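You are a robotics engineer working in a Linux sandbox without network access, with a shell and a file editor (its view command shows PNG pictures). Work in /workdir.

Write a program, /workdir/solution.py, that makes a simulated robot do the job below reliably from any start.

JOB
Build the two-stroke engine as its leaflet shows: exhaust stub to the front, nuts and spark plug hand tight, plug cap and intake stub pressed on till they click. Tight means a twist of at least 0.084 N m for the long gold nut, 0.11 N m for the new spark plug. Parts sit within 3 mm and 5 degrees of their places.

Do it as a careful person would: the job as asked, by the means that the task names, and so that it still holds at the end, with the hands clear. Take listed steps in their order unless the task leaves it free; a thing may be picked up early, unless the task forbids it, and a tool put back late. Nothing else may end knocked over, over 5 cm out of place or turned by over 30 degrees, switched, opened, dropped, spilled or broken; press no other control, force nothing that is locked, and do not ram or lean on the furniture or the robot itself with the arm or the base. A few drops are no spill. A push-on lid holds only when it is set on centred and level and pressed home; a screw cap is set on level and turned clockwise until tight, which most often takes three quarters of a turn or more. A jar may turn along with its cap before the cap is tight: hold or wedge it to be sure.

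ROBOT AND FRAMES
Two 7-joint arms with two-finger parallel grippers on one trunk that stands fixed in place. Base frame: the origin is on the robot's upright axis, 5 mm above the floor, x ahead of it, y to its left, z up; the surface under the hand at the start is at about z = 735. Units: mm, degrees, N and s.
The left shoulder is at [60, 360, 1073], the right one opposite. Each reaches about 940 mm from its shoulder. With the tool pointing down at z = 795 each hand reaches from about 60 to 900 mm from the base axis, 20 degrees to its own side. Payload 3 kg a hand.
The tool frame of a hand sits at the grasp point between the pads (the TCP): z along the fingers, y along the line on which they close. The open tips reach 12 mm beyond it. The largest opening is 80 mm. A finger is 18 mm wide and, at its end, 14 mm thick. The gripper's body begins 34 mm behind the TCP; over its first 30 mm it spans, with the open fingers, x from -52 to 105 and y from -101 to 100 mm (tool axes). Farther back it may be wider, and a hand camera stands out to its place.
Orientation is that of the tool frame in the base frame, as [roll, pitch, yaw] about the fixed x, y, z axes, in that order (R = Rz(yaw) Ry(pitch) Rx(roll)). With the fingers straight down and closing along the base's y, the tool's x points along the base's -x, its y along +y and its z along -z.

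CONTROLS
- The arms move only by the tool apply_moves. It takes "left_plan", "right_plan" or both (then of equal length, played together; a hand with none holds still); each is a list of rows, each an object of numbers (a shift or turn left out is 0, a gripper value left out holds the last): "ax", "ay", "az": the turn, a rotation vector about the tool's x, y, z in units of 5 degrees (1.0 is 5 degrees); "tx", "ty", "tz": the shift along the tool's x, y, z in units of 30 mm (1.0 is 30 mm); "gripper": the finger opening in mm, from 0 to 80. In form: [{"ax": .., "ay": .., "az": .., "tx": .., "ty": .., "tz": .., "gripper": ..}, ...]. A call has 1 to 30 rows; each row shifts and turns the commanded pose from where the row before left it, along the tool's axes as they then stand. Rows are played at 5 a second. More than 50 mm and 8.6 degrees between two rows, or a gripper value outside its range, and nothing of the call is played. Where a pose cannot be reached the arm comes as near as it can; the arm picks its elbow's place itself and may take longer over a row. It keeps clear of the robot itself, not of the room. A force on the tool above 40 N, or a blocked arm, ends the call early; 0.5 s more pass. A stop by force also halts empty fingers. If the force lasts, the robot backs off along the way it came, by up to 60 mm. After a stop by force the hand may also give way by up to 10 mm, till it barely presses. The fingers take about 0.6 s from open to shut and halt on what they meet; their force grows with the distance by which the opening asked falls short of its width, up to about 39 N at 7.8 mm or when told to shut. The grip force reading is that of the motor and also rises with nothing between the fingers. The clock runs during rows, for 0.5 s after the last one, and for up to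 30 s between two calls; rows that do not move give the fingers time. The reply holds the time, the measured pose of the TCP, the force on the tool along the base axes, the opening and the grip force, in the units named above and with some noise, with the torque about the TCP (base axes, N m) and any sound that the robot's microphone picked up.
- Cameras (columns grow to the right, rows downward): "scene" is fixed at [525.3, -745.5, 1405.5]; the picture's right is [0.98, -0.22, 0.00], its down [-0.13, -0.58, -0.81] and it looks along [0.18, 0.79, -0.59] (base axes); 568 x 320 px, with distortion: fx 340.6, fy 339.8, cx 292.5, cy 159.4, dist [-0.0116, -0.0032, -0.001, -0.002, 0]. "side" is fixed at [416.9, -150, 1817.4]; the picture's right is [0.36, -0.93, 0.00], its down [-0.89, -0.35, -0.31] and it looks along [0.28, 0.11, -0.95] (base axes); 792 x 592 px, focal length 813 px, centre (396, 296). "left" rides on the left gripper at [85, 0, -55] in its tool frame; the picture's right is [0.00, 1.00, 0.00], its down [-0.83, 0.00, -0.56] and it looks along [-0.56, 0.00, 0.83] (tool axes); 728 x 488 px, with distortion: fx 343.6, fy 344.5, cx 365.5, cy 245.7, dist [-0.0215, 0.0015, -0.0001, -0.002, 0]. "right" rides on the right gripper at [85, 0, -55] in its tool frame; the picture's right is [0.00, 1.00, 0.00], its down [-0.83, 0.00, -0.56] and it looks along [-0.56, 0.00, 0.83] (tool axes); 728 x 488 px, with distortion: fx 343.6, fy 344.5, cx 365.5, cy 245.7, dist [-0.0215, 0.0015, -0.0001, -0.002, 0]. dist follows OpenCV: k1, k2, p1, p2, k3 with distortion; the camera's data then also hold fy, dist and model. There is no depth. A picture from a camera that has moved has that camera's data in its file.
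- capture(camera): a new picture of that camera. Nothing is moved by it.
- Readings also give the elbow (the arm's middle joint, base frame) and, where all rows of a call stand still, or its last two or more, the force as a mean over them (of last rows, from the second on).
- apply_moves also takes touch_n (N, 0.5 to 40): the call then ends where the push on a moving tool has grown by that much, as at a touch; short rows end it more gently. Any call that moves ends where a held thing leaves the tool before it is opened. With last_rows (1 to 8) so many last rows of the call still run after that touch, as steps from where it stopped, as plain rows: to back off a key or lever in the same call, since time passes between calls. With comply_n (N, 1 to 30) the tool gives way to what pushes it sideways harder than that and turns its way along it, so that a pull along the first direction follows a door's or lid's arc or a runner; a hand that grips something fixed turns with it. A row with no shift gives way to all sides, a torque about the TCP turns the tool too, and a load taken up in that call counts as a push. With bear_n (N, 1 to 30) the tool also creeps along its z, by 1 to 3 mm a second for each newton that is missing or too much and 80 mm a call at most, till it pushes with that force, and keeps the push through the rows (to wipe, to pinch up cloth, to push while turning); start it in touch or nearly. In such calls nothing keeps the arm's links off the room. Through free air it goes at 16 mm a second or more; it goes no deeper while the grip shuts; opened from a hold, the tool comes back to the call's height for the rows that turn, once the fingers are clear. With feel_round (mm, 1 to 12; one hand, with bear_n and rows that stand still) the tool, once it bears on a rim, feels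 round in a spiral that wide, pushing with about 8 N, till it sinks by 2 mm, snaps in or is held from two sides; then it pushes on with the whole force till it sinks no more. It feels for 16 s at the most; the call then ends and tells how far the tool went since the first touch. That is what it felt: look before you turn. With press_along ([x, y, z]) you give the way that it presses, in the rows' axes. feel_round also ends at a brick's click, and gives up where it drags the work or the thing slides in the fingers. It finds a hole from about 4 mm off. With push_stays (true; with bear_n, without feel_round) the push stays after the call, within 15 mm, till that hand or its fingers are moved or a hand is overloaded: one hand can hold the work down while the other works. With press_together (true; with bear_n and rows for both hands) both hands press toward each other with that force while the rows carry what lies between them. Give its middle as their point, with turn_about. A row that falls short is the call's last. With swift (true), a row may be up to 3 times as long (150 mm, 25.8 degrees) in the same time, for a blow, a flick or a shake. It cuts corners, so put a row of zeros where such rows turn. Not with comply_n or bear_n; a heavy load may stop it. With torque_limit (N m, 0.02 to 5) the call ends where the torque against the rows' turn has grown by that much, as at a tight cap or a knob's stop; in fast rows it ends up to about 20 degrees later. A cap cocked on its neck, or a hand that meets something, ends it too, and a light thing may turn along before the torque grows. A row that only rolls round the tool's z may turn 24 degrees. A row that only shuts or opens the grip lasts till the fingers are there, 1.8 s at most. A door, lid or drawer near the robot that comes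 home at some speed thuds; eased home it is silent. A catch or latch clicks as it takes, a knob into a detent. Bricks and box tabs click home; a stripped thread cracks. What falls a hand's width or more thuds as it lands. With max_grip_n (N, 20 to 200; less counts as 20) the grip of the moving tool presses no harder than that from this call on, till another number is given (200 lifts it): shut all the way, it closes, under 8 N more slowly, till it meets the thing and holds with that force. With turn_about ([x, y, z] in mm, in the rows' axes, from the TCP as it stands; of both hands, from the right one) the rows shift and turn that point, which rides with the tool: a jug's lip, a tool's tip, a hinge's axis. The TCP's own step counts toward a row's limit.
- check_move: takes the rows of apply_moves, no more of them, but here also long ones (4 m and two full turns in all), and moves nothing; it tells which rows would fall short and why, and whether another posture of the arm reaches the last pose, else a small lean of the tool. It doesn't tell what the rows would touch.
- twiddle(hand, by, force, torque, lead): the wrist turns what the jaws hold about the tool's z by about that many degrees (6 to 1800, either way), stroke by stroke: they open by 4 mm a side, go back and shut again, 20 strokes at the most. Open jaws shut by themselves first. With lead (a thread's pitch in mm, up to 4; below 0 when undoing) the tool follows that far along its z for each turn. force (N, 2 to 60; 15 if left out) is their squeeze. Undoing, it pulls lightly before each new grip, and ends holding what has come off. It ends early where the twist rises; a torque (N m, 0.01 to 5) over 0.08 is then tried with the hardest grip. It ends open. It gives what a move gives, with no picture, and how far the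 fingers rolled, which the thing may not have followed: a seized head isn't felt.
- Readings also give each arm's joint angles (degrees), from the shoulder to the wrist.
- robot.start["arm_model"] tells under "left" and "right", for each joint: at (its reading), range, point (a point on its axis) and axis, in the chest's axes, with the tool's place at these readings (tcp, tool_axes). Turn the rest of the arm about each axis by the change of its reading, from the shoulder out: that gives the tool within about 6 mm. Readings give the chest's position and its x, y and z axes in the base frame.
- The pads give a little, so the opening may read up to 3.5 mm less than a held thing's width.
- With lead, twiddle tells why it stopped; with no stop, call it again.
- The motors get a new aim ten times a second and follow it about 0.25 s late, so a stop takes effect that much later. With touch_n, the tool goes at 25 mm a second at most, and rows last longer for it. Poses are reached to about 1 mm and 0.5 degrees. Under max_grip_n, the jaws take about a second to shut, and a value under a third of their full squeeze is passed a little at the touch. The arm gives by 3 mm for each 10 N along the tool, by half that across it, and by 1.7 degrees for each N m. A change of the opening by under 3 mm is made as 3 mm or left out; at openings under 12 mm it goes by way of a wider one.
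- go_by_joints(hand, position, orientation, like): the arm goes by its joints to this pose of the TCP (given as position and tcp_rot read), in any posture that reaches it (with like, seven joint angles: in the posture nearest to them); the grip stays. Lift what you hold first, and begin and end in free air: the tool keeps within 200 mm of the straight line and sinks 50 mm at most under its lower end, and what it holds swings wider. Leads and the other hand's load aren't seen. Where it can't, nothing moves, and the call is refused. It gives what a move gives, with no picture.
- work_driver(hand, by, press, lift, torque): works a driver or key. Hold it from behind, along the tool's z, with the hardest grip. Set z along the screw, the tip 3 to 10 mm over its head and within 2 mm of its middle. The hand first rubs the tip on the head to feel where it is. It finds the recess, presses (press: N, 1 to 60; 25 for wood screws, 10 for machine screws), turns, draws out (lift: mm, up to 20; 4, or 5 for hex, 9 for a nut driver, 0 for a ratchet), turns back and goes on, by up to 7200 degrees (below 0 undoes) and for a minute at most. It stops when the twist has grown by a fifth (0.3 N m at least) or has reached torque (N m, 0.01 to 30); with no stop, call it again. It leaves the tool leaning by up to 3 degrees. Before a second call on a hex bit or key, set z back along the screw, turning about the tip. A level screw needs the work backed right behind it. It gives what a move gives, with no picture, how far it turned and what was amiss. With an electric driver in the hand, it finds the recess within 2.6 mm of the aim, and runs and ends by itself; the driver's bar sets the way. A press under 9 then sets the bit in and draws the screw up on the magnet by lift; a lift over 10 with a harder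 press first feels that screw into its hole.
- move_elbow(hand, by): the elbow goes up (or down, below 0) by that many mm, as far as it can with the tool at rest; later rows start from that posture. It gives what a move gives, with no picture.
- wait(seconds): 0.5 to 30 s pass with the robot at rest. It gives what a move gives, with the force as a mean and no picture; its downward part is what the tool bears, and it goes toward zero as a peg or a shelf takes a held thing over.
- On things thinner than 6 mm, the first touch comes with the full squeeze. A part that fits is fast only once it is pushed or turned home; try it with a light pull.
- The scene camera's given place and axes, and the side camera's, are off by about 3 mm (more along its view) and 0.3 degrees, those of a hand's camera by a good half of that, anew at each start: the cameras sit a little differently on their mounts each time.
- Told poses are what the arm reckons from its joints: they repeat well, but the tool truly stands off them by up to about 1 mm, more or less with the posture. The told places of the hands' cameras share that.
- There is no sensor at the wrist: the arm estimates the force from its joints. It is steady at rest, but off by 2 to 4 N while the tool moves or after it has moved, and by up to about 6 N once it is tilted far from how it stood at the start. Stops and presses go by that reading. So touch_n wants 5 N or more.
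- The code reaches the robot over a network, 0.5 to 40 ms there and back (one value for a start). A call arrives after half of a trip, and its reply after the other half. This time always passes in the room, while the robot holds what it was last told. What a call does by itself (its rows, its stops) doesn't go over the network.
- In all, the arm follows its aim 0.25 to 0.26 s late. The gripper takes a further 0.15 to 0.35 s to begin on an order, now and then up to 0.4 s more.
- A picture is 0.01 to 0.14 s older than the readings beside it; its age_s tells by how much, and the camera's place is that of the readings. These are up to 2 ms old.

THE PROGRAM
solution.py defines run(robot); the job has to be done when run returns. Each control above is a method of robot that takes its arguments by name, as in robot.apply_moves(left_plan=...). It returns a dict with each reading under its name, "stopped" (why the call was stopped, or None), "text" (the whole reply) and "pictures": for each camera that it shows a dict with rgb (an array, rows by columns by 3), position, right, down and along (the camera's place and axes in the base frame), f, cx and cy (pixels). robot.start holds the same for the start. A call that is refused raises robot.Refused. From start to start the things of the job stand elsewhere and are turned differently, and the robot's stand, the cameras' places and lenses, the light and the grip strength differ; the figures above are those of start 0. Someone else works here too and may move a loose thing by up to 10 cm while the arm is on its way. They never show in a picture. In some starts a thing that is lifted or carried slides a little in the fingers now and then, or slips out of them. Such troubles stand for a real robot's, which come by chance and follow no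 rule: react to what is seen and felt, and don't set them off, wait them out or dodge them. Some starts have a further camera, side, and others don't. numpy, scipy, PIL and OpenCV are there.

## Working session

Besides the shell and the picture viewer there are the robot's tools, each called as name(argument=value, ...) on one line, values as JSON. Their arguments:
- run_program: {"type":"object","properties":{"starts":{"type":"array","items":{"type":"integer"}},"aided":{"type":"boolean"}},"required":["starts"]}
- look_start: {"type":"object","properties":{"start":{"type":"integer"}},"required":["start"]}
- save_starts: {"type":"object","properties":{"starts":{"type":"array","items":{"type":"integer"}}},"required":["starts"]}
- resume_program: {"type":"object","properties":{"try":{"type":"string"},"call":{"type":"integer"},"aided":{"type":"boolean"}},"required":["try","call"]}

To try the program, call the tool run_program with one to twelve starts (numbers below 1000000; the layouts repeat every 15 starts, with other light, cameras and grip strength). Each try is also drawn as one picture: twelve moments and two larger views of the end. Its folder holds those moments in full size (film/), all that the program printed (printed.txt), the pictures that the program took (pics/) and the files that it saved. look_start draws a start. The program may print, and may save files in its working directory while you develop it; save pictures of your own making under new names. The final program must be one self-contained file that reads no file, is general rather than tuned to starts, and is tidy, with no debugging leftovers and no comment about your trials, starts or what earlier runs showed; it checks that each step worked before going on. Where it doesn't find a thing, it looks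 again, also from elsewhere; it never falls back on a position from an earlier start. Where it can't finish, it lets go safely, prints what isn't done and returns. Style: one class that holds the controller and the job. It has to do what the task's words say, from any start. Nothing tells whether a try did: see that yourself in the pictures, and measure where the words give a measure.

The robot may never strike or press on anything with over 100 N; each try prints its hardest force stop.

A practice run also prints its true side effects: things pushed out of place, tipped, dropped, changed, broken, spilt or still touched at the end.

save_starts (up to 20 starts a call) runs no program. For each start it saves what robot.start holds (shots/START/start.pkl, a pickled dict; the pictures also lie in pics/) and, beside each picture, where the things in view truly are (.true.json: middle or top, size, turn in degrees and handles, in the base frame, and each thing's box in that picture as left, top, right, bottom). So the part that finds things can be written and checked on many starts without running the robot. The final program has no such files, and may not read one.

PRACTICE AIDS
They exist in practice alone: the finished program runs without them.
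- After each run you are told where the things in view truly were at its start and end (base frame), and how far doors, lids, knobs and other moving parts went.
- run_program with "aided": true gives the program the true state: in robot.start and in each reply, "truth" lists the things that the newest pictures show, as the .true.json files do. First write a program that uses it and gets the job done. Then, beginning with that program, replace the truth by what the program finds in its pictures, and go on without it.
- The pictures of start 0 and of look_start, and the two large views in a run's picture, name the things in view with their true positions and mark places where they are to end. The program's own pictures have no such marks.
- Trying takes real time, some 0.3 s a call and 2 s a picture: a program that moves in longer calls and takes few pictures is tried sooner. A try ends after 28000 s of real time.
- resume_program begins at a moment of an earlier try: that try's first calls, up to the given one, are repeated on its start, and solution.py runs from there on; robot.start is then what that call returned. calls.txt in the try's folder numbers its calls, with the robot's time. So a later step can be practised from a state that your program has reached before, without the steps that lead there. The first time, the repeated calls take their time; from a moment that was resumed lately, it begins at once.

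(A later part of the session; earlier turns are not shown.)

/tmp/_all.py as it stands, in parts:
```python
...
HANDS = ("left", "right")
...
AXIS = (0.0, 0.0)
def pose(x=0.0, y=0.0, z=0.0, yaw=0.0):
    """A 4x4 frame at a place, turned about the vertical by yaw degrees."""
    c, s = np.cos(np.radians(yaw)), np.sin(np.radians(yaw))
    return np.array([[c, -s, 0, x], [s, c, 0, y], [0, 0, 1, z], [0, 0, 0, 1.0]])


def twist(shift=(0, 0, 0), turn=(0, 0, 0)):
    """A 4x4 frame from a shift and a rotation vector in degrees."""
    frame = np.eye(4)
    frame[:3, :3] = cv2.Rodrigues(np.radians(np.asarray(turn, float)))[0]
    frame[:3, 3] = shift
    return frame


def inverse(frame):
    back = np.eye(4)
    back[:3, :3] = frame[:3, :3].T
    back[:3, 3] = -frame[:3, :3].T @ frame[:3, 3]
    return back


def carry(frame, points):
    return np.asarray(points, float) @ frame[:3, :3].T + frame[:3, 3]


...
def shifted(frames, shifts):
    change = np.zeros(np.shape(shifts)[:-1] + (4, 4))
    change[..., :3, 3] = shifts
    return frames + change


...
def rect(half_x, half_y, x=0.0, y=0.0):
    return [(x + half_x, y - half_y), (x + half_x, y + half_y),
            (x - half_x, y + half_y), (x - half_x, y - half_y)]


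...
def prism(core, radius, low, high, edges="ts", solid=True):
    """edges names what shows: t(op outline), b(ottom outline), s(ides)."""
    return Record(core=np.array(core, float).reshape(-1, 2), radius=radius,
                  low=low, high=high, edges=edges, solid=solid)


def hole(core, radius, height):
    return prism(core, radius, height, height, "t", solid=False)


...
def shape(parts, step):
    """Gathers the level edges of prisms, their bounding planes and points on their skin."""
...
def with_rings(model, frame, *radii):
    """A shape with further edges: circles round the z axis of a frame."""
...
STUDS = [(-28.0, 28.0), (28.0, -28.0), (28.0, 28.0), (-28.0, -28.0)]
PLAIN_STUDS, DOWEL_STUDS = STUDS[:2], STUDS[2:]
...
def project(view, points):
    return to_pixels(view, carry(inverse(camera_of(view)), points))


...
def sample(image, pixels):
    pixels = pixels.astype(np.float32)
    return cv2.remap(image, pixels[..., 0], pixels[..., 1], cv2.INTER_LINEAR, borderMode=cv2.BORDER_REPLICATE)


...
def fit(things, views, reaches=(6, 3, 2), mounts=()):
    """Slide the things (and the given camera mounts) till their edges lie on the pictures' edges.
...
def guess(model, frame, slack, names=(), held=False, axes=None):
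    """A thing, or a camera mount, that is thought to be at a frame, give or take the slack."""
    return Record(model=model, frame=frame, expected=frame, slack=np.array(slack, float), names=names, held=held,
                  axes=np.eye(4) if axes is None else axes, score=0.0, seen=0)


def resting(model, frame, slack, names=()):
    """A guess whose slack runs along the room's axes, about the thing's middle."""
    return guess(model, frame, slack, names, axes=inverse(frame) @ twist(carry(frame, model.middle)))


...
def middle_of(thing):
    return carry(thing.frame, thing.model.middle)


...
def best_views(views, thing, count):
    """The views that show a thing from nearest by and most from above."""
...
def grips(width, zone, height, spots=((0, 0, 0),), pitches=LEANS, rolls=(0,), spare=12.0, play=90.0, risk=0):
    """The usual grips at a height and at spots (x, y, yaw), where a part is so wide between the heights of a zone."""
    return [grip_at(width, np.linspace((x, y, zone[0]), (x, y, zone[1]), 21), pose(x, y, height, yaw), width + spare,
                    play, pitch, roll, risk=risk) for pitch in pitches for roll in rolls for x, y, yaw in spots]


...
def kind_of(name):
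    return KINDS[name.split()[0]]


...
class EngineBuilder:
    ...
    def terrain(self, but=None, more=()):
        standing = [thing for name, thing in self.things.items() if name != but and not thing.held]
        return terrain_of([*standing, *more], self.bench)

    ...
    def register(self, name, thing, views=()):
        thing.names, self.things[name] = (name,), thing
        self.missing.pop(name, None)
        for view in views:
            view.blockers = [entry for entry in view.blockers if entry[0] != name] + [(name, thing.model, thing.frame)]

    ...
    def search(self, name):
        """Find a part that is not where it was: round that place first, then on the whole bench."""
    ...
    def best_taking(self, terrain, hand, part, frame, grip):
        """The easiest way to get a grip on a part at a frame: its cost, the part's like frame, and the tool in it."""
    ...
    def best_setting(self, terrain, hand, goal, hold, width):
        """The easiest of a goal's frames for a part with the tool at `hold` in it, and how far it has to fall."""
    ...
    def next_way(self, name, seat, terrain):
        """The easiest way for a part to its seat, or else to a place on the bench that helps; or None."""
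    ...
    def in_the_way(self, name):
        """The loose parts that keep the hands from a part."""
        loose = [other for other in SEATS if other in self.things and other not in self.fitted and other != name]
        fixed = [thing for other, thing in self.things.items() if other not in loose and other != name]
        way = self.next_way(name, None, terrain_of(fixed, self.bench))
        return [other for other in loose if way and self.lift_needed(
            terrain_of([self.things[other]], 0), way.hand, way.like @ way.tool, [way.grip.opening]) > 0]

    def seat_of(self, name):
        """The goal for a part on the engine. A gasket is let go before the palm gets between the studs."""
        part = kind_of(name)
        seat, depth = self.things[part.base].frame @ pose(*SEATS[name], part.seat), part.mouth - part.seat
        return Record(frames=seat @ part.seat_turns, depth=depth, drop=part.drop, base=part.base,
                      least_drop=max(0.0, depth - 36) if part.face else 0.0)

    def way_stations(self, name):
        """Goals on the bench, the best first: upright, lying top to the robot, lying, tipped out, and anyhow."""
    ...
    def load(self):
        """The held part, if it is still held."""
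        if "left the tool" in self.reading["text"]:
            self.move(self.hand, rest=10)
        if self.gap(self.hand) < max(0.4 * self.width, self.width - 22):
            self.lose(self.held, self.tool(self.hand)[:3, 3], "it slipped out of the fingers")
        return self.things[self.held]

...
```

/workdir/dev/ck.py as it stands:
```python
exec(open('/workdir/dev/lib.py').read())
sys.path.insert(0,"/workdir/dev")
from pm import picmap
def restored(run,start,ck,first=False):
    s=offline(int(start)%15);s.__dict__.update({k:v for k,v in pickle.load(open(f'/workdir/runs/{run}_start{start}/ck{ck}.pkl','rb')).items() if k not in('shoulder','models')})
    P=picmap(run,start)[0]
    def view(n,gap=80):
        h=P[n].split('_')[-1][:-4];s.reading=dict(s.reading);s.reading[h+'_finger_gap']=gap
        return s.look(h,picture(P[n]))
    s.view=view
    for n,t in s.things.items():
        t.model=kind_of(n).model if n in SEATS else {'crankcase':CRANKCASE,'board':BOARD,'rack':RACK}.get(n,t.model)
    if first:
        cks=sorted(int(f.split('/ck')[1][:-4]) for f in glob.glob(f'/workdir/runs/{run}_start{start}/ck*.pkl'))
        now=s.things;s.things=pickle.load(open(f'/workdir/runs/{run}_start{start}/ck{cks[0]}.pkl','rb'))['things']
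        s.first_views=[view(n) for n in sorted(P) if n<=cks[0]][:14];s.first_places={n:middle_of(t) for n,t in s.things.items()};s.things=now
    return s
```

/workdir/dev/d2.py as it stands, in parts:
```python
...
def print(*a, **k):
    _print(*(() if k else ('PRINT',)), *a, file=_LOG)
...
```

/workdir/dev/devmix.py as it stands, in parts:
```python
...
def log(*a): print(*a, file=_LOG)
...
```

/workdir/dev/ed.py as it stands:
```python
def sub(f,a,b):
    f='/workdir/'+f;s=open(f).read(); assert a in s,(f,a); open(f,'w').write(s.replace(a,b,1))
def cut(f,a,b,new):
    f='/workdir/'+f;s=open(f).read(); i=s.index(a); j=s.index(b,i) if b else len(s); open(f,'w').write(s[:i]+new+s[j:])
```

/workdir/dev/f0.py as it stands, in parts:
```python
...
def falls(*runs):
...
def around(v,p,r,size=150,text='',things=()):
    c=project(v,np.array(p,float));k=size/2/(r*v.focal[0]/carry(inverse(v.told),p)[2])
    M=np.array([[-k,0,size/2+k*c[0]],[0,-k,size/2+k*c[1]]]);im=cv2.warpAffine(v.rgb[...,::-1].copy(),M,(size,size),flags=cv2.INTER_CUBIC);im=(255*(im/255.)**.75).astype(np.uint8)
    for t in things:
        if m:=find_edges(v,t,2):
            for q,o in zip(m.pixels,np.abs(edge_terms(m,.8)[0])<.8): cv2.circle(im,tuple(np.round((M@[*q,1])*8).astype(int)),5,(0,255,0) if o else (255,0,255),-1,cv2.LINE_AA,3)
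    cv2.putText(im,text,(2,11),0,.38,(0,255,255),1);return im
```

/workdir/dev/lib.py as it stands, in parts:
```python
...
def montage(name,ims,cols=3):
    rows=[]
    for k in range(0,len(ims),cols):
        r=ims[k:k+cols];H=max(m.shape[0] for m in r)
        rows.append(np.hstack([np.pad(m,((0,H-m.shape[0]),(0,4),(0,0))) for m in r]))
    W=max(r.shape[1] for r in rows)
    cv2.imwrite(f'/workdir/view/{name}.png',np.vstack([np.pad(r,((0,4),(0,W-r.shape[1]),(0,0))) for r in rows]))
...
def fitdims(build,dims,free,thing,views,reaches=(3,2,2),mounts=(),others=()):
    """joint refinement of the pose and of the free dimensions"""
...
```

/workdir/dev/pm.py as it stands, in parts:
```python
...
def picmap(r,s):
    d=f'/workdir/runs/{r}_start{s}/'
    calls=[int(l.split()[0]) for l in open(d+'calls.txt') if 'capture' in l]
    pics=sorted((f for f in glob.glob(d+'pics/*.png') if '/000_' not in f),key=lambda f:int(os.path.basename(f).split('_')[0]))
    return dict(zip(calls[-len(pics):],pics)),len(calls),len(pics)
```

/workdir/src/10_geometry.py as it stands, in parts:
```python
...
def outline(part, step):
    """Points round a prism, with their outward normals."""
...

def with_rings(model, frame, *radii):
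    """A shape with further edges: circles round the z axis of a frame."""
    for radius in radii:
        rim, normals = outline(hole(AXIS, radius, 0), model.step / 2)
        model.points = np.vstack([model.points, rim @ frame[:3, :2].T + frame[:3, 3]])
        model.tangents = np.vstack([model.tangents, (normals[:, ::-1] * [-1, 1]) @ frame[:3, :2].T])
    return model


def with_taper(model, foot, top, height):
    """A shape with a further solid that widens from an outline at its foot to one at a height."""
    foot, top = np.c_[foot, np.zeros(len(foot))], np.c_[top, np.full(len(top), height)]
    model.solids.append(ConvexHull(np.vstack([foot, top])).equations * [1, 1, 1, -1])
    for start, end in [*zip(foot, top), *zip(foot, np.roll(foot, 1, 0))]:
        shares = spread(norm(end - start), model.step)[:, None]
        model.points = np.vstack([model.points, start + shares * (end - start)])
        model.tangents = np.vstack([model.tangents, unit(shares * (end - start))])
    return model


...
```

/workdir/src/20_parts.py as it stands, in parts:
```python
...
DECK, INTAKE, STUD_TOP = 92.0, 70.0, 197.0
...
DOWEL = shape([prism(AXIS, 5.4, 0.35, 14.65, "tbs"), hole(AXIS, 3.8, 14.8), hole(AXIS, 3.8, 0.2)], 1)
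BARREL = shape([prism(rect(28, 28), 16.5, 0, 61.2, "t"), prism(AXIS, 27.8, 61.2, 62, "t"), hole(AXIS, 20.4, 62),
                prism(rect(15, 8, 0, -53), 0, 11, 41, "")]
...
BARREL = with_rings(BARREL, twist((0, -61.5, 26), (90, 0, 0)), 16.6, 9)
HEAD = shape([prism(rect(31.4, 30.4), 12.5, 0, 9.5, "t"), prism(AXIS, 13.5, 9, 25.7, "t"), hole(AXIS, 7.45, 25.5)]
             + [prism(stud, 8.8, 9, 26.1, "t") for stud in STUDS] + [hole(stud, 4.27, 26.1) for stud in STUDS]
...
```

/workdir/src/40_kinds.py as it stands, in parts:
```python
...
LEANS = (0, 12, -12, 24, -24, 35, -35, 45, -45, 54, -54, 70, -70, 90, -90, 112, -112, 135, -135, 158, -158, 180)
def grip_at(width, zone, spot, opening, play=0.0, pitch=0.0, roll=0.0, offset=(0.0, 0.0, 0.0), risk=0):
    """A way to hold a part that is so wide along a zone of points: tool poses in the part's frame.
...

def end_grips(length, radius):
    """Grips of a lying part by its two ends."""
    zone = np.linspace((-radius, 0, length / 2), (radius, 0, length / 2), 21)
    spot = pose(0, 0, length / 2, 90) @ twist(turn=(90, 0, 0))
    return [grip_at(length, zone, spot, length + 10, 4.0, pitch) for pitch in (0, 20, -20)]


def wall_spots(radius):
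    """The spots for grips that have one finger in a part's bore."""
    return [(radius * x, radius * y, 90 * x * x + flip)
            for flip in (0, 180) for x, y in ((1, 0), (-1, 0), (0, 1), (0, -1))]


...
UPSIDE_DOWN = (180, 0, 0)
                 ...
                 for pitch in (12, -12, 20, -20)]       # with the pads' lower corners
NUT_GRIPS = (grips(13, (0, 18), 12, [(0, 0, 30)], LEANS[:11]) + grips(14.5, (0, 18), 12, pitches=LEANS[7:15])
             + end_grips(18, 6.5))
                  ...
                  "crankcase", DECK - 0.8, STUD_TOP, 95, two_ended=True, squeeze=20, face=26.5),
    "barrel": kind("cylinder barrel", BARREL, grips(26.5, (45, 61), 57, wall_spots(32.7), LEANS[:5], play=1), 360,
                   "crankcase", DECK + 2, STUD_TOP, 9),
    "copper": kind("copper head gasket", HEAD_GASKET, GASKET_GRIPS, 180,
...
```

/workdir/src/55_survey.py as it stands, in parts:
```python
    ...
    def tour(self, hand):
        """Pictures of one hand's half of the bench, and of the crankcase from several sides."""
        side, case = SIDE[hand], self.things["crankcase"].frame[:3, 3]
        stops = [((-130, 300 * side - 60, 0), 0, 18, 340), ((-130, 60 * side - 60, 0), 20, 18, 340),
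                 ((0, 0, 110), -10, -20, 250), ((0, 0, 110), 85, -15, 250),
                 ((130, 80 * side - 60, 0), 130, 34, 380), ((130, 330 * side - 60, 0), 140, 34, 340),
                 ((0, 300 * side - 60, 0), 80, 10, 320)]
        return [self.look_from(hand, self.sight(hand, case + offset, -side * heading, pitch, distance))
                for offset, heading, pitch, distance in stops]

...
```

View /workdir/view/a.png

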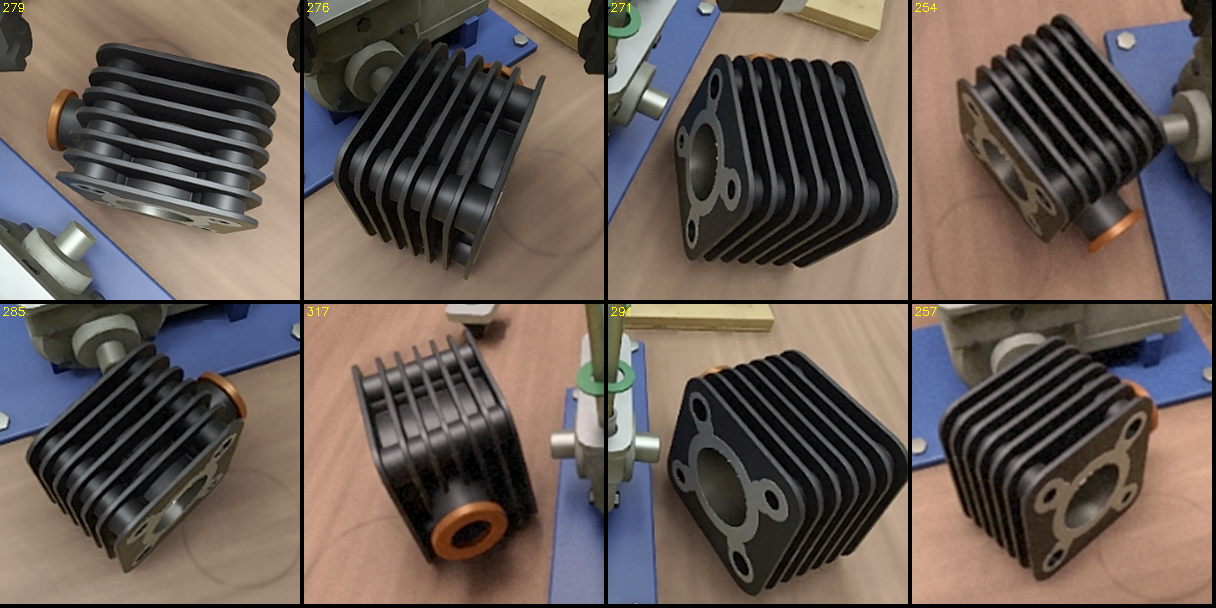

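```bash
cd /workdir && export OMP_NUM_THREADS=1; cat > dev/x3.py <<'E'
exec(open('/workdir/dev/f0.py').read())
s=restored('034',207,251);T=np.array([540,60,778.])
V=[s.view(c) for c in (279,276,271,254,285,317,291,257)]
def build(d):
    m=shape([prism(rect(28, 28), 16.5, d.low, 61.2, "t"), prism(AXIS, 27.8, 0, 62, "tb"), hole(AXIS, 20.4, 62), hole(AXIS, 20.4, 0),
                prism(rect(15, 8, 0, -53), 0, 11, 41, ""),prism(rect(d.fx,d.fy),d.fr,0.8,d.ft,"tb")]
               + [prism(stud, 9.3, 0, 62, "tb") for stud in STUDS]
               + [prism(0.75 * np.array(stud), 7, 0, 62, "") for stud in STUDS]
               + [hole(stud, 4.27, z) for stud in PLAIN_STUDS for z in (0,62)]
               + [hole(stud, 6.07, z) for stud in DOWEL_STUDS for z in (0,62)]
               + [hole(rect(28,28),16.5,61.2-d.pitch*i-j*d.th) for i in range(6) for j in (0,1) if i or j])
    return with_rings(m, twist((0, -61.5, d.ez), (90, 0, 0)), 16.6, 9)
dims=dict(low=12,fx=31.5,fy=31.5,fr=9.6,ft=3.3,pitch=9.3,th=2.5,ez=26)
M=build(Record(**dims));R=[]
for tb in [(0,90,0),(0,-90,0)]:
  for yaw in range(0,360,6):
    f=pose(yaw=yaw)@twist(turn=tb);f=shifted(f,T-carry(f,M.middle))
    t=resting(M,f,[5,5,3,3,3,5]);fit([t],V[:3],(8,4,2));R.append(t)
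R.sort(key=lambda t:-t.score);print([round(t.score,2) for t in R[:8]]);t=R[0];t.expected=t.frame
fitdims(build,dims,['fx','fy','fr','ft','pitch','th','ez'],t,V,(4,3,2,2))
montage('a',[around(v,T,75,400,'',[t]) for v in (V[0],V[2],V[5])],3)
E
python3 dev/x3.py
```

```text
Traceback (most recent call last):
  File "/workdir/dev/x3.py", line 14, in <module>
    M=build(Record(**dims));R=[]
  File "/workdir/dev/x3.py", line 5, in build
    m=shape([prism(rect(28, 28), 16.5, d.low, 61.2, "t"), prism(AXIS, 27.8, 0, 62, "tb"), hole(AXIS, 20.4, 62), hole(AXIS, 20.4, 0),
TypeError: shape() missing 1 required positional argument: 'step'
```

View /workdir/view/a.png

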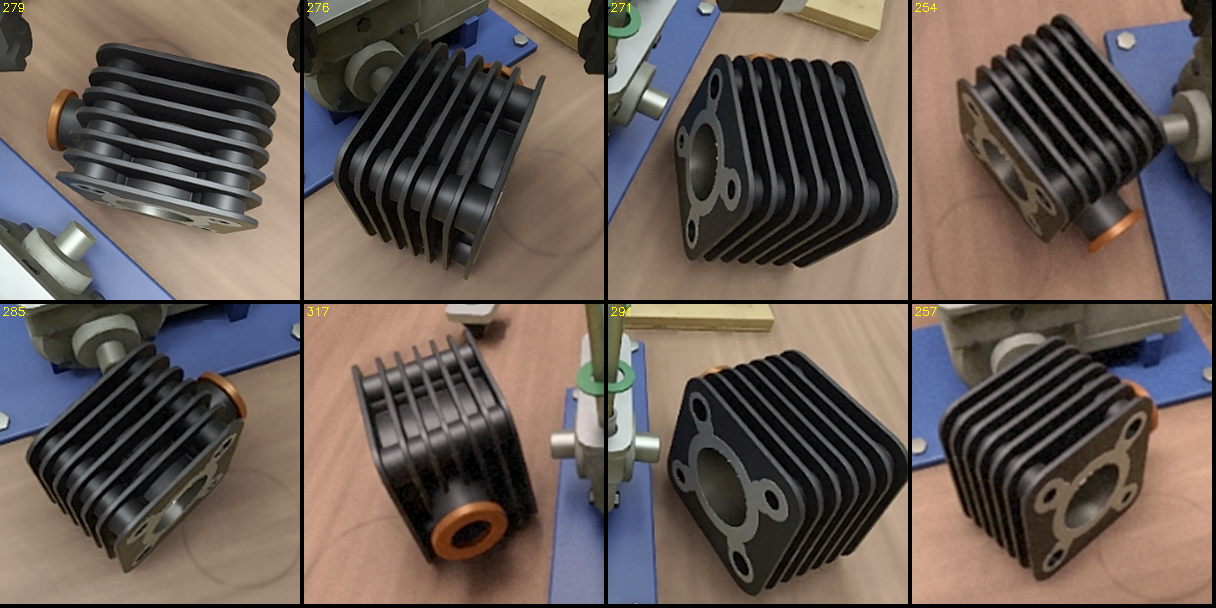

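```bash
cd /workdir && export OMP_NUM_THREADS=1; sed -i 's/if i or j\])/if i or j],2)/' dev/x3.py; python3 dev/x3.py
```

```text
[np.float64(0.75), np.float64(0.7), np.float64(0.51), np.float64(0.46), np.float64(0.45), np.float64(0.41), np.float64(0.35), np.float64(0.34)]
{'fx': 32.57, 'fy': 31.29, 'fr': 9.88, 'ft': 2.6, 'pitch': 9.36, 'th': 2.42, 'ez': 26.51}
[508.47  53.65 778.42] yaw -150.71 tilt 90.23 score 0.75 n 10923
```

View /workdir/view/a.png

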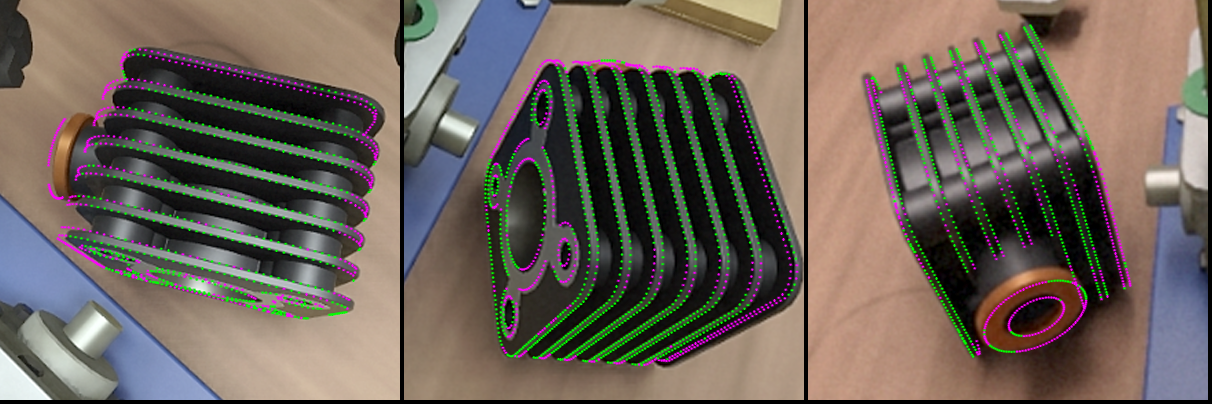

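```bash
cd /workdir && export OMP_NUM_THREADS=1; python3 - <<'E'
exec(open('dev/ed.py').read())
f='dev/x3.py'
sub(f,"[hole(rect(28,28),16.5,61.2-d.pitch*i-j*d.th) for i in range(6) for j in (0,1) if i or j]","[hole(rect(d.gx,d.gy),d.gr,d.z0+d.pitch*i+j*d.th) for i in range(5) for j in (0,1)]+[hole(rect(d.tx,d.ty),d.tr,d.top-d.tt)]")
sub(f,'prism(rect(28, 28), 16.5, d.low, 61.2, "t")','prism(rect(d.tx, d.ty), d.tr, 58, d.top, "t"),prism(rect(27,27),15,3,58,"")')
sub(f,'prism(stud, 9.3, 0, 62, "tb")','prism(stud, d.sr, 0, 62, "tb")')
sub(f,'prism(AXIS, 27.8, 0, 62, "tb")','prism(AXIS, d.cr, 0, 62, "tb")')
sub(f,'twist((0, -61.5, d.ez)','twist((0, d.ey, d.ez)')
sub(f,"ez=26)","ez=26,ey=-61.5,gx=28,gy=28,gr=16,z0=12,tx=28,ty=28,tr=16.5,top=63.5,tt=2.5,sr=9.3,cr=27.8)")
sub(f,"['fx','fy','fr','ft','pitch','th','ez']","[k for k in dims if k!='low']")
E
python3 dev/x3.py
```

```text
[np.float64(0.72), np.float64(0.71), np.float64(0.51), np.float64(0.51), np.float64(0.46), np.float64(0.44), np.float64(0.37), np.float64(0.36)]
{'fx': 30.33, 'fy': 28.85, 'fr': 14.09, 'ft': 2.82, 'pitch': 9.38, 'th': 2.47, 'ez': 25.96, 'ey': -61.77, 'gx': 30.49, 'gy': 28.6, 'gr': 14.14, 'z0': 12.24, 'tx': 30.46, 'ty': 28.36, 'tr': 14.33, 'top': 61.55, 'tt': 0.0, 'sr': 9.63, 'cr': 28.11}
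[507.69  54.89 778.15] yaw -73.41 tilt 90.02 score 0.86 n 11674
```

```bash
cd /workdir && export OMP_NUM_THREADS=1; cat > dev/x3.py <<'E'
exec(open('/workdir/dev/f0.py').read())
s=restored('034',207,251);T=np.array([540,60,778.])
V=[s.view(c) for c in (279,276,271,254,285,317,291,257)]
def build(d):
    m=shape([prism(rect(d.gx,d.gy),d.gr,d.z0+d.pitch*i,d.z0+d.pitch*i+d.th,"tb") for i in range(7)]+[ prism(AXIS, d.cr, 0, 62, "tb"), hole(AXIS, 20.4, 62), hole(AXIS, 20.4, 0),
                prism(rect(15, 8, 0, -53), 0, 11, 41, "")]
               + [prism(stud, d.sr, 0, 62, "tb") for stud in STUDS]
               + [prism(0.75 * np.array(stud), 7, 0, 62, "") for stud in STUDS]
               + [hole(stud, 4.27, z) for stud in PLAIN_STUDS for z in (0,62)]
               + [hole(stud, 6.07, z) for stud in DOWEL_STUDS for z in (0,62)],2)
    return with_rings(m, twist((0, d.ey, d.ez), (90, 0, 0)), 16.6, 9)
dims=dict(gx=30.5,gy=28.6,gr=14.1,z0=.5,pitch=9.75,th=2.5,ez=26,ey=-61.5,sr=9.5,cr=28)
M=build(Record(**dims));R=[]
for tb in [(0,90,0),(0,-90,0)]:
  for yaw in range(0,360,6):
    f=pose(yaw=yaw)@twist(turn=tb);f=shifted(f,T-carry(f,M.middle))
    t=resting(M,f,[5,5,3,3,3,5]);fit([t],V[:3],(8,4,2));R.append(t)
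R.sort(key=lambda t:-t.score);print([round(t.score,2) for t in R[:8]]);t=R[0];t.expected=t.frame
fitdims(build,dims,list(dims),t,V,(4,3,2,2))
ims=[around(v,T,75,400,'',[t]) for v in (V[0],V[2])]
s=restored('034',207,230);P=sorted(picmap('034',207)[0]);V=[s.view(c,38) for c in P if 230<c<245]+best_views([s.view(c) for c in P if c<60],s.things['barrel'],4)
t=resting(M,s.things['barrel'].frame,[5,5,.3,.1,.1,5],('barrel',));fitdims(build,dims,list(dims),t,V,(4,3,2,2))
montage('a',ims+[around(V[0],middle_of(t),75,400,'',[t])],3)
E
python3 dev/x3.py
```

```text
[np.float64(0.66), np.float64(0.65), np.float64(0.62), np.float64(0.6), np.float64(0.37), np.float64(0.36), np.float64(0.36), np.float64(0.34)]
{'gx': 30.28, 'gy': 28.57, 'gr': 14.12, 'z0': 2.74, 'pitch': 9.38, 'th': 2.44, 'ez': 25.9, 'ey': -61.87, 'sr': 9.6, 'cr': 28.1}
[507.77  55.02 778.36] yaw -80.35 tilt 90.03 score 0.83 n 11325
{'gx': 31.02, 'gy': 28.94, 'gr': 13.55, 'z0': 1.08, 'pitch': 9.6, 'th': 3.0, 'ez': 25.58, 'ey': -61.51, 'sr': 9.34, 'cr': 27.84}
[463.29  56.02 733.05] yaw 2.86 tilt 0.24 score 0.84 n 8413
```

View /workdir/view/a.png

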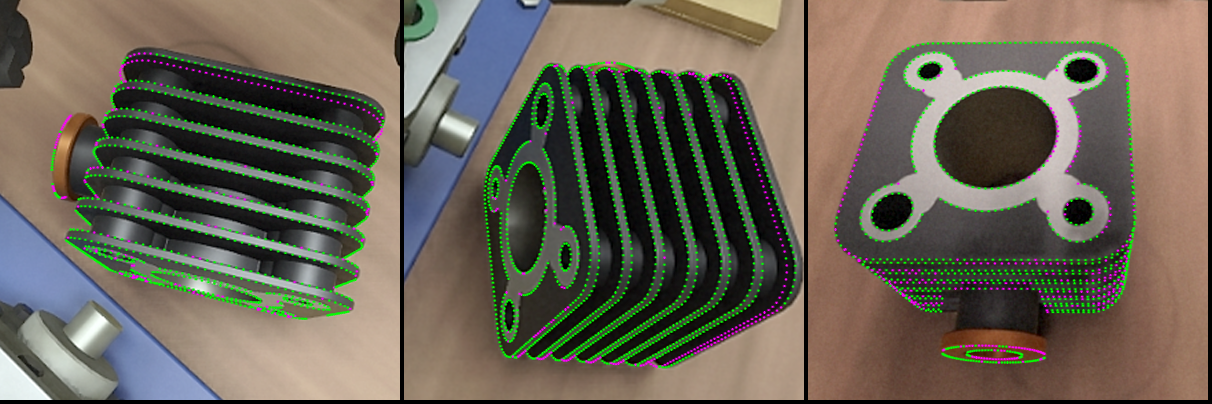

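```bash
cd /workdir && export OMP_NUM_THREADS=1; python3 - <<'E'
src=open('/workdir/dev/x3.py').read()
exec(src[:src.index('ims=')])
side=np.sign(t.frame[2,0]);print(t.frame)
for v in V:
    z=np.arange(-6,70,.1);P=np.array([[(side*44.4,y,k) for k in z] for y in np.arange(-10,25,1.)])
    prof=sample(v.rgb.astype(np.float32),project(v,carry(t.frame,P))).mean((0,2));g=cv2.GaussianBlur(np.gradient(np.sqrt(prof))[None],(0,0),2)[0]
    i=[k for k in range(1,len(z)-1) if abs(g[k])>.06 and abs(g[k])==np.abs(g[max(0,k-8):k+9]).max()]
    print(np.round(carry(inverse(t.frame),v.told[:3,3])),' '.join(f'{z[k]:.1f}{"+-"[int(g[k]<0)]}' for k in i))
E
python3 -c "
import json;print([(t['name'],t['size']) for t in json.load(open('/workdir/shots/0/pics/000_side.true.json')) if 'barrel' in t['name']])" 2>&1 | tail -1
```

```text
TypeError: string indices must be integers, not 'str'Traceback (most recent call last):
  File "<stdin>", line 2, in <module>
  File "<string>", line 12, in <module>
NameError: name 'd' is not defined. Did you mean: 'id'?
```

```bash
cd /workdir && export OMP_NUM_THREADS=1; python3 - <<'E'
src=open('/workdir/dev/x3.py').read()
exec(src[:src.index('\nims=')])
side=np.sign(t.frame[2,0])
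for v in V:
    z=np.arange(-6,70,.1);P=np.array([[(side*44.4,y,k) for k in z] for y in np.arange(-10,25,1.)])
    prof=sample(v.rgb.astype(np.float32),project(v,carry(t.frame,P))).mean((0,2));g=cv2.GaussianBlur(np.gradient(np.sqrt(prof))[None],(0,0),2)[0]
    i=[k for k in range(1,len(z)-1) if abs(g[k])>.06 and abs(g[k])==np.abs(g[max(0,k-8):k+9]).max()]
    print(np.round(carry(inverse(t.frame),v.told[:3,3])),' '.join(f'{z[k]:.1f}{"+-"[int(g[k]<0)]}' for k in i))
E
grep -A12 barrel shots/0/pics/000_side.true.json | tr -d ' \n' | grep -o 'barrel.\{140\}' | head -1
```

```text
[np.float64(0.66), np.float64(0.65), np.float64(0.62), np.float64(0.6), np.float64(0.37), np.float64(0.36), np.float64(0.36), np.float64(0.34)]
{'gx': 30.28, 'gy': 28.57, 'gr': 14.12, 'z0': 2.74, 'pitch': 9.38, 'th': 2.44, 'ez': 25.9, 'ey': -61.87, 'sr': 9.6, 'cr': 28.1}
[507.77  55.02 778.36] yaw -80.35 tilt 90.03 score 0.83 n 11325
[-170.    7.   80.] 0.5- 3.0- 12.1+ 14.6- 21.5+ 24.0- 30.9+ 33.3- 38.7+ 40.5+ 42.7- 47.0+ 49.9+ 52.0- 55.2+ 59.3+ 61.2- 63.8+ 67.6-
[-153.   79.   -4.] 0.1- 2.5- 10.2- 12.2+ 14.4- 18.4- 21.5+ 23.9- 26.4- 30.9+ 33.3- 40.3+ 42.8- 49.6+ 52.2- 59.0+ 61.3- 68.7-
[-226.  123.  149.] 0.2- 2.8- 11.7+ 14.5- 21.1+ 23.9- 30.5+ 33.3- 40.0+ 42.7- 49.4+ 52.1- 58.8+ 61.4- 69.3+
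[-274.  -58.  -57.] -4.5- 0.1+ 2.5- 6.8- 11.3+ 14.4- 18.7- 20.6+ 23.9- 27.7- 29.9+ 33.3- 36.6- 39.3+ 42.7- 45.9- 48.7+ 52.1- 58.1+
[-281.   67.  -50.] -4.5+ -2.8- 0.9+ 3.0- 8.3- 12.4+ 14.9- 17.2- 21.7+ 24.3- 31.1+ 33.8- 40.5+ 43.3- 49.8+ 52.7- 59.2+
[-227. -221.   35.] -0.0- 2.6- 3.9+ 12.0+ 14.1- 15.5+ 21.4+ 23.3- 30.8+ 32.8- 40.1+ 42.1- 48.0- 49.4+ 51.7- 57.2- 58.6+ 61.3+
[-228.  118.  200.] 0.6- 3.5- 11.8+ 14.9- 21.2+ 24.4- 30.7+ 33.8- 40.2+ 43.2- 49.5+ 52.5- 58.9+ 61.8-
[-242.  124. -121.] 0.3+ 3.7- 11.6+ 15.4- 21.0+ 24.9- 30.3+ 34.3- 39.7+ 43.7- 49.1+ 53.2- 58.5+ 61.8-
barrel","centre":[515.0,138.0,766.0],"size":[90.0,105.0,62.0],"yaw":10.0,"tilt":0,"foot_top_z":[735.0,797.0],"box":[164,352,259,436]},{"name":"sma
```

```bash
cd /workdir && export OMP_NUM_THREADS=1
for f in runs/0{29,30,33}_start*/log.txt; do awk -v f=$f '/^CHECKPOINT search/{ck=$0} /^FALLEN/{t=$0; sub(/.*true/,"",t); sub(/found.*/,"",t)} /^PLAN .* None/{if(ck!=last){print f,ck,t};last=ck}' $f; done | sed 's/runs.//; s/.log.txt CHECKPOINT search//; s/clock [0-9.]*//' | cut -c1-110
```

```text
029_start1 dowel 1 call 197   [([721.0, -59.0, 746.0], -88.0, 0)] 
029_start13 reed call 242   [([657.0, -203.0, 779.0], 18.0, 180)] 
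029_start13 washer 1 call 481   [([740.0, 4.0, 750.0], 25.0, 0)] 
029_start3 dowel 1 call 158   [([603.0, -45.0, 763.0], 40.0, 0)] 
029_start3 washer 1 call 234   [([595.0, -125.0, 757.0], -90.0, 0)] 
029_start5 cap call 104   [] 
029_start5 green call 289   [([628.0, 360.0, 748.0], -102.0, 0)] 
030_start0 green call 278   [([530.0, 48.0, 736.0], -79.0, 180)] 
030_start13 washer 1 call 68   [([579.0, 10.0, 750.0], -89.0, 0)] 
030_start14 washer 1 call 107   [([551.0, 115.0, 744.0], -70.0, 0)] 
030_start14 copper call 239   [([584.0, 410.0, 743.0], -97.0, 0)] 
030_start3 washer 1 call 76   [([584.0, -43.0, 749.0], -73.0, 0)] 
030_start3 nut 3 call 477   [([435.0, -158.0, 756.0], -88.0, 0)] 
030_start4 dowel 1 call 526   [([611.0, -9.0, 750.0], -71.0, 0)] 
030_start4 reed call 722   [([792.0, -121.0, 751.0], -45.0, 180)] 
030_start5 green call 277   [([513.0, 419.0, 748.0], -88.0, 0)] 
030_start8 nut 1 call 132   [([622.0, 185.0, 762.0], -67.0, 90)] 
030_start8 copper call 223   [([520.0, 278.0, 759.0], -80.0, 12)] 
033_start0 barrel call 586   [([516.0, -53.0, 766.0], -62.0, 0)] 
033_start3 dowel 1 call 100   [([609.0, -72.0, 763.0], 64.0, 0)] 
```

```bash
cd /workdir && export OMP_NUM_THREADS=1; cat > dev/x5.py <<'E'
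exec(open('/workdir/dev/f0.py').read())
from multiprocessing import Pool
def job(f):
  try:
    s=restored(f.run,f.st,f.ck);n=f.name;P=kind_of(n);T=np.array(f.true[0]);s.shunned=[]
    fr=pose(yaw=f.true[1])@twist(turn=(0,f.true[2],0));fr=shifted(fr,T-carry(fr,P.model.middle))
    if n=='barrel': return ''
    s.register(n,guess(P.model,fr,[1]*6));w=s.next_way(n,None,s.terrain(n))
    near={k:np.round(carry(inverse(s.things[k].frame),T)) for k in ('crankcase','board','rack')};k=min(near,key=lambda k:norm(near[k]))
    return f'{f.id} {k} {near[k]} t{f.true[2]} '+(f'c{w.cost-w.toll:.0f} det{w.detour} w{w.grip.width}' if w else 'NONE '+str(s.in_the_way(n)))
  except Exception as e: return f.id+repr(e)
with Pool(2) as p: print('\n'.join(p.map(job,[f for f in falls('029','030','033') if re.search(sys.argv[1],f.id) and f.true],1)))
E
timeout 570 python3 dev/x5.py "29:(1:197|13:242|13:481|3:158|3:234|5:289)|30:(0:278|13:68|14:107|14:239|3:76|3:477|4:526|4:722|5:277|8:132|8:223)|33:3:100"
```

```text
dowel 29:1:197 crankcase [65. 35. 15.] t0 NONE []
reed 29:13:242 board [-50. -14.  30.] t180 c17 det4 w25.6
washer 29:13:481 crankcase [ 8. 81.  2.] t0 NONE []
dowel 29:3:158 crankcase [ 27. -58.  16.] t0 c14 det1 w10.5
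washer 29:3:234 crankcase [108. -55.  10.] t0 NONE []
green 29:5:289 crankcase [-174.  -19.    1.] t0 c8 det1 w13
green 30:0:278 crankcase [ -27. -139.    0.] t180 NONE []
washer 30:13:68 crankcase [ 31. -78.   1.] t0 c14 det1 w16.5
washer 30:14:107 crankcase [ 42. -74.   1.] t0 NONE ['reed']
copper 30:14:239 rack [ 95. -66.   1.] t0 c14 det1 w13
washer 30:3:76 crankcase [ 28. -77.   2.] t0 c15 det1 w16.5
nut 30:3:477 board [-102. -145.    8.] t0 NONE []
dowel 30:4:526 crankcase [ 71. -42.  15.] t0 c7 det1 w10.5
reed 30:4:722 board [-142.   94.   16.] t180 c14 det5 w25.6
green 30:5:277 rack [ 109. -171.    1.] t0 c5 det1 w64
nut 30:8:132 crankcase [ 75. -39.  15.] t90 c29 det2 w18
copper 30:8:223 crankcase [ -38. -117.   12.] t12 c4 det1 w64
dowel 33:3:100 crankcase [ 53. -48.  16.] t0 NONE []
```

```bash
cd /workdir && export OMP_NUM_THREADS=1; cat > dev/x3.py <<'E'
exec(open('/workdir/dev/f0.py').read())
for f in falls('030'):
  if re.search('30:(0:278|3:477)',f.id):
    s=restored(f.run,f.st,f.ck);T=np.array(f.true[0])
    print(f.id,[(k,np.round(middle_of(t)-T)) for k,t in s.things.items() if norm(middle_of(t)-T)<170])
E
python3 dev/x3.py
```

```text
green 30:0:278 [('barrel', array([-15.,  91.,  31.])), ('washer 1', array([-41., -34.,   1.]))]
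nut 30:3:477 [('washer 2', array([ 95., -88.,  16.])), ('nut 2', array([ 44., -82.,  15.])), ('dowel 2', array([102., 126.,  -1.])), ('nut 1', array([35., 78.,  0.])), ('plug', array([ 46., 158.,  24.])), ('green', array([81., 52., -8.])), ('junk washer 3', array([93., 67., -6.]))]
```

```bash
cd /workdir && export OMP_NUM_THREADS=1; cat > dev/x3.py <<'E'
exec(open('/workdir/dev/f0.py').read())
for f in falls('030'):
  if re.search('30:(3:477)',f.id):
    s=restored(f.run,f.st,f.ck);T=np.array(f.true[0]);n=f.name;P=kind_of(n)
    fr=pose(*T-[0,0,9],-88);s.register(n,guess(P.model,fr,[1]*6));Tr=s.terrain(n);g=P.grips[0];G=s.way_stations(n)[0]
    print([(s.best_taking(Tr,h,P,fr,g).cost,s.best_setting(Tr,h,G,g.frame,g.width).cost) for h in HANDS],np.unique(G.frames[:,:3,3].round(),axis=0),s.things['crankcase'].frame[:3,3])
    print([(k,np.round(middle_of(t)-G.frames[0][:3,3])) for k,t in s.things.items() if norm(middle_of(t)-G.frames[0][:3,3])<130])
E
python3 dev/x3.py
```

```text
[(np.float64(0.36098748036778255), np.float64(inf)), (np.float64(3.3031928141131193), np.float64(inf))] [[533.  12. 747.]
 [536.  32. 747.]] [664.02 -26.01 747.49]
[('barrel', array([-13.,  81.,  31.])), ('dowel 2', array([  1., -64.,   7.])), ('washer 1', array([ 48., -75.,  -6.])), ('plug', array([-55., -33.,  33.])), ('junk washer 3', array([  -8., -123.,    3.]))]
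```

```bash
cd /workdir && export OMP_NUM_THREADS=1; cat > dev/x3.py <<'E'
exec(open('/workdir/dev/f0.py').read())
ims=[]
for d in sorted(glob.glob('/workdir/runs/03[124]_start*')):
    run,st=d[-1:0:-1][::-1].split('/')[-1].split('_start');L=open(d+'/log.txt').read()
    m=re.search(r'CHECKPOINT barrel call (\d+)',L)
    if not m: continue
    try: s=restored(run,st,int(m[1]));v=s.view(int(m[1]),72)
    except Exception as e: print(d,e);continue
    ims.append(around(v,s.seat_of('green').frames[0][:3,3]+[0,0,15],62,130,f'{run[1:]}:{st}'))
montage('a',ims,9)
E
python3 dev/x3.py
```

```text
(no output)
```

View /workdir/view/a.png

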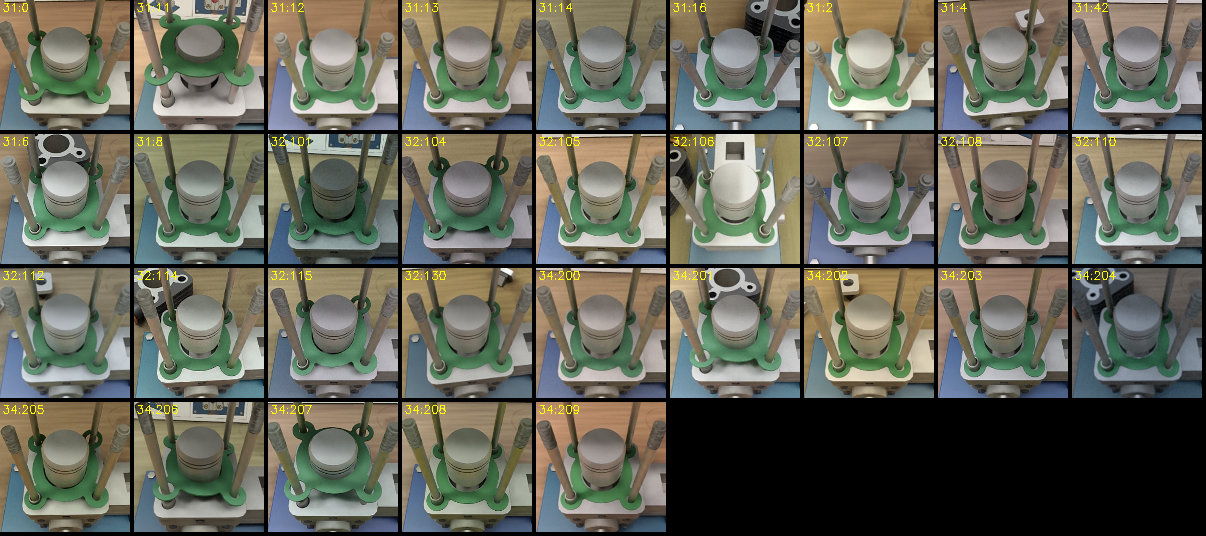

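```bash
cd /workdir && export OMP_NUM_THREADS=1 && python3 - <<'E'
exec(open('dev/ed.py').read())
cut('src/10_geometry.py','def with_rings','def with_taper','''def with_edges(model, frame, step, holes):
    """A shape with further edges: the outlines of holes that are given in a frame."""
    for part in holes:
        rim, normals = outline(part, step)
        model.points = np.vstack([model.points, carry(frame, np.c_[rim, np.full(len(rim), part.high)])])
        model.tangents = np.vstack([model.tangents, (normals[:, ::-1] * [-1, 1]) @ frame[:3, :2].T])
    return model


''')
cut('src/20_parts.py','BARREL = shape','HEAD = shape','''FIN = rect(30.5, 28.6), 14.1
BARREL = shape([prism(*FIN, 0.3, 61.3, "t"), prism(AXIS, 27.9, 0, 62, "tb"), prism(rect(15, 8, 0, -53), 0, 11, 41, "")]
               + [prism(stud, 9.4, 0, 62, "tb") for stud in STUDS]
               + [prism(0.75 * np.array(stud), 7, 0, 62, "") for stud in STUDS]
               + [hole(place, radius, z) for z in (0, 62)
                  for place, radius in zip([AXIS, *STUDS], (20.4, 4.27, 4.27, 6.07, 6.07))], 2)
BARREL = with_edges(BARREL, twist((0, -61.6, 26), (90, 0, 0)), 1, [hole(AXIS, 16.6, 0), hole(AXIS, 9, 0)])
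BARREL = with_edges(BARREL, np.eye(4), 8, [hole(*FIN, low + thick) for low in (0.3, *np.linspace(12.2, 58.9, 6))
                                           for thick in (0, 2.4)])
''')
f='src/40_kinds.py'
cut(f,'def end_grips','def wall_spots','''def end_grips(length, radius, yaws=(0,), out=0.0, pitches=(0, 20, -20)):
    """Grips of a lying part by its two ends, out mm from its axis."""
    zone = np.linspace((-radius, 0, 0), (radius, 0, 0), 21)
    sides = [pose(yaw=yaw) @ pose(out, 0, length / 2) for yaw in yaws]
    return [grip_at(length, carry(side, zone), side @ pose(yaw=90) @ twist(turn=(90, 0, 0)) @ pose(yaw=flip),
                    length + 10, 4.0, pitch) for side in sides for flip in (0, 180) for pitch in pitches]


''')
sub(f,'''NUT_GRIPS = ''','''BARREL_GRIPS = (grips(26.5, (45, 61), 57, wall_spots(32.7), LEANS[:5], play=1)
                + grips(26.5, (1, 17), 5, wall_spots(32.7), (150, -150), play=1)
                + end_grips(61.5, 10, (0, 90, 180, 270), 29))
NUT_GRIPS = ''')
sub(f,'''BARREL, grips(26.5, (45, 61), 57, wall_spots(32.7), LEANS[:5], play=1), 360,
                   "crankcase", DECK + 2, STUD_TOP, 9),''','''BARREL, BARREL_GRIPS, 360,
                   "crankcase", DECK + 2, STUD_TOP, 9, [(0, 90, 0), (0, -90, 0), (-90, 0, 0), UPSIDE_DOWN]),''')
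E
grep -h "PLAN barrel" -A12 runs/03[124]*/log.txt | grep " hold" | awk '{print $NF}' | sort -n | uniq -c | tr '\n' ' '
```

```text
      3 23.9      12 24.0      21 24.1      20 24.2       5 25.8       4 25.9      15 26.0      12 26.1      16 26.2 
```

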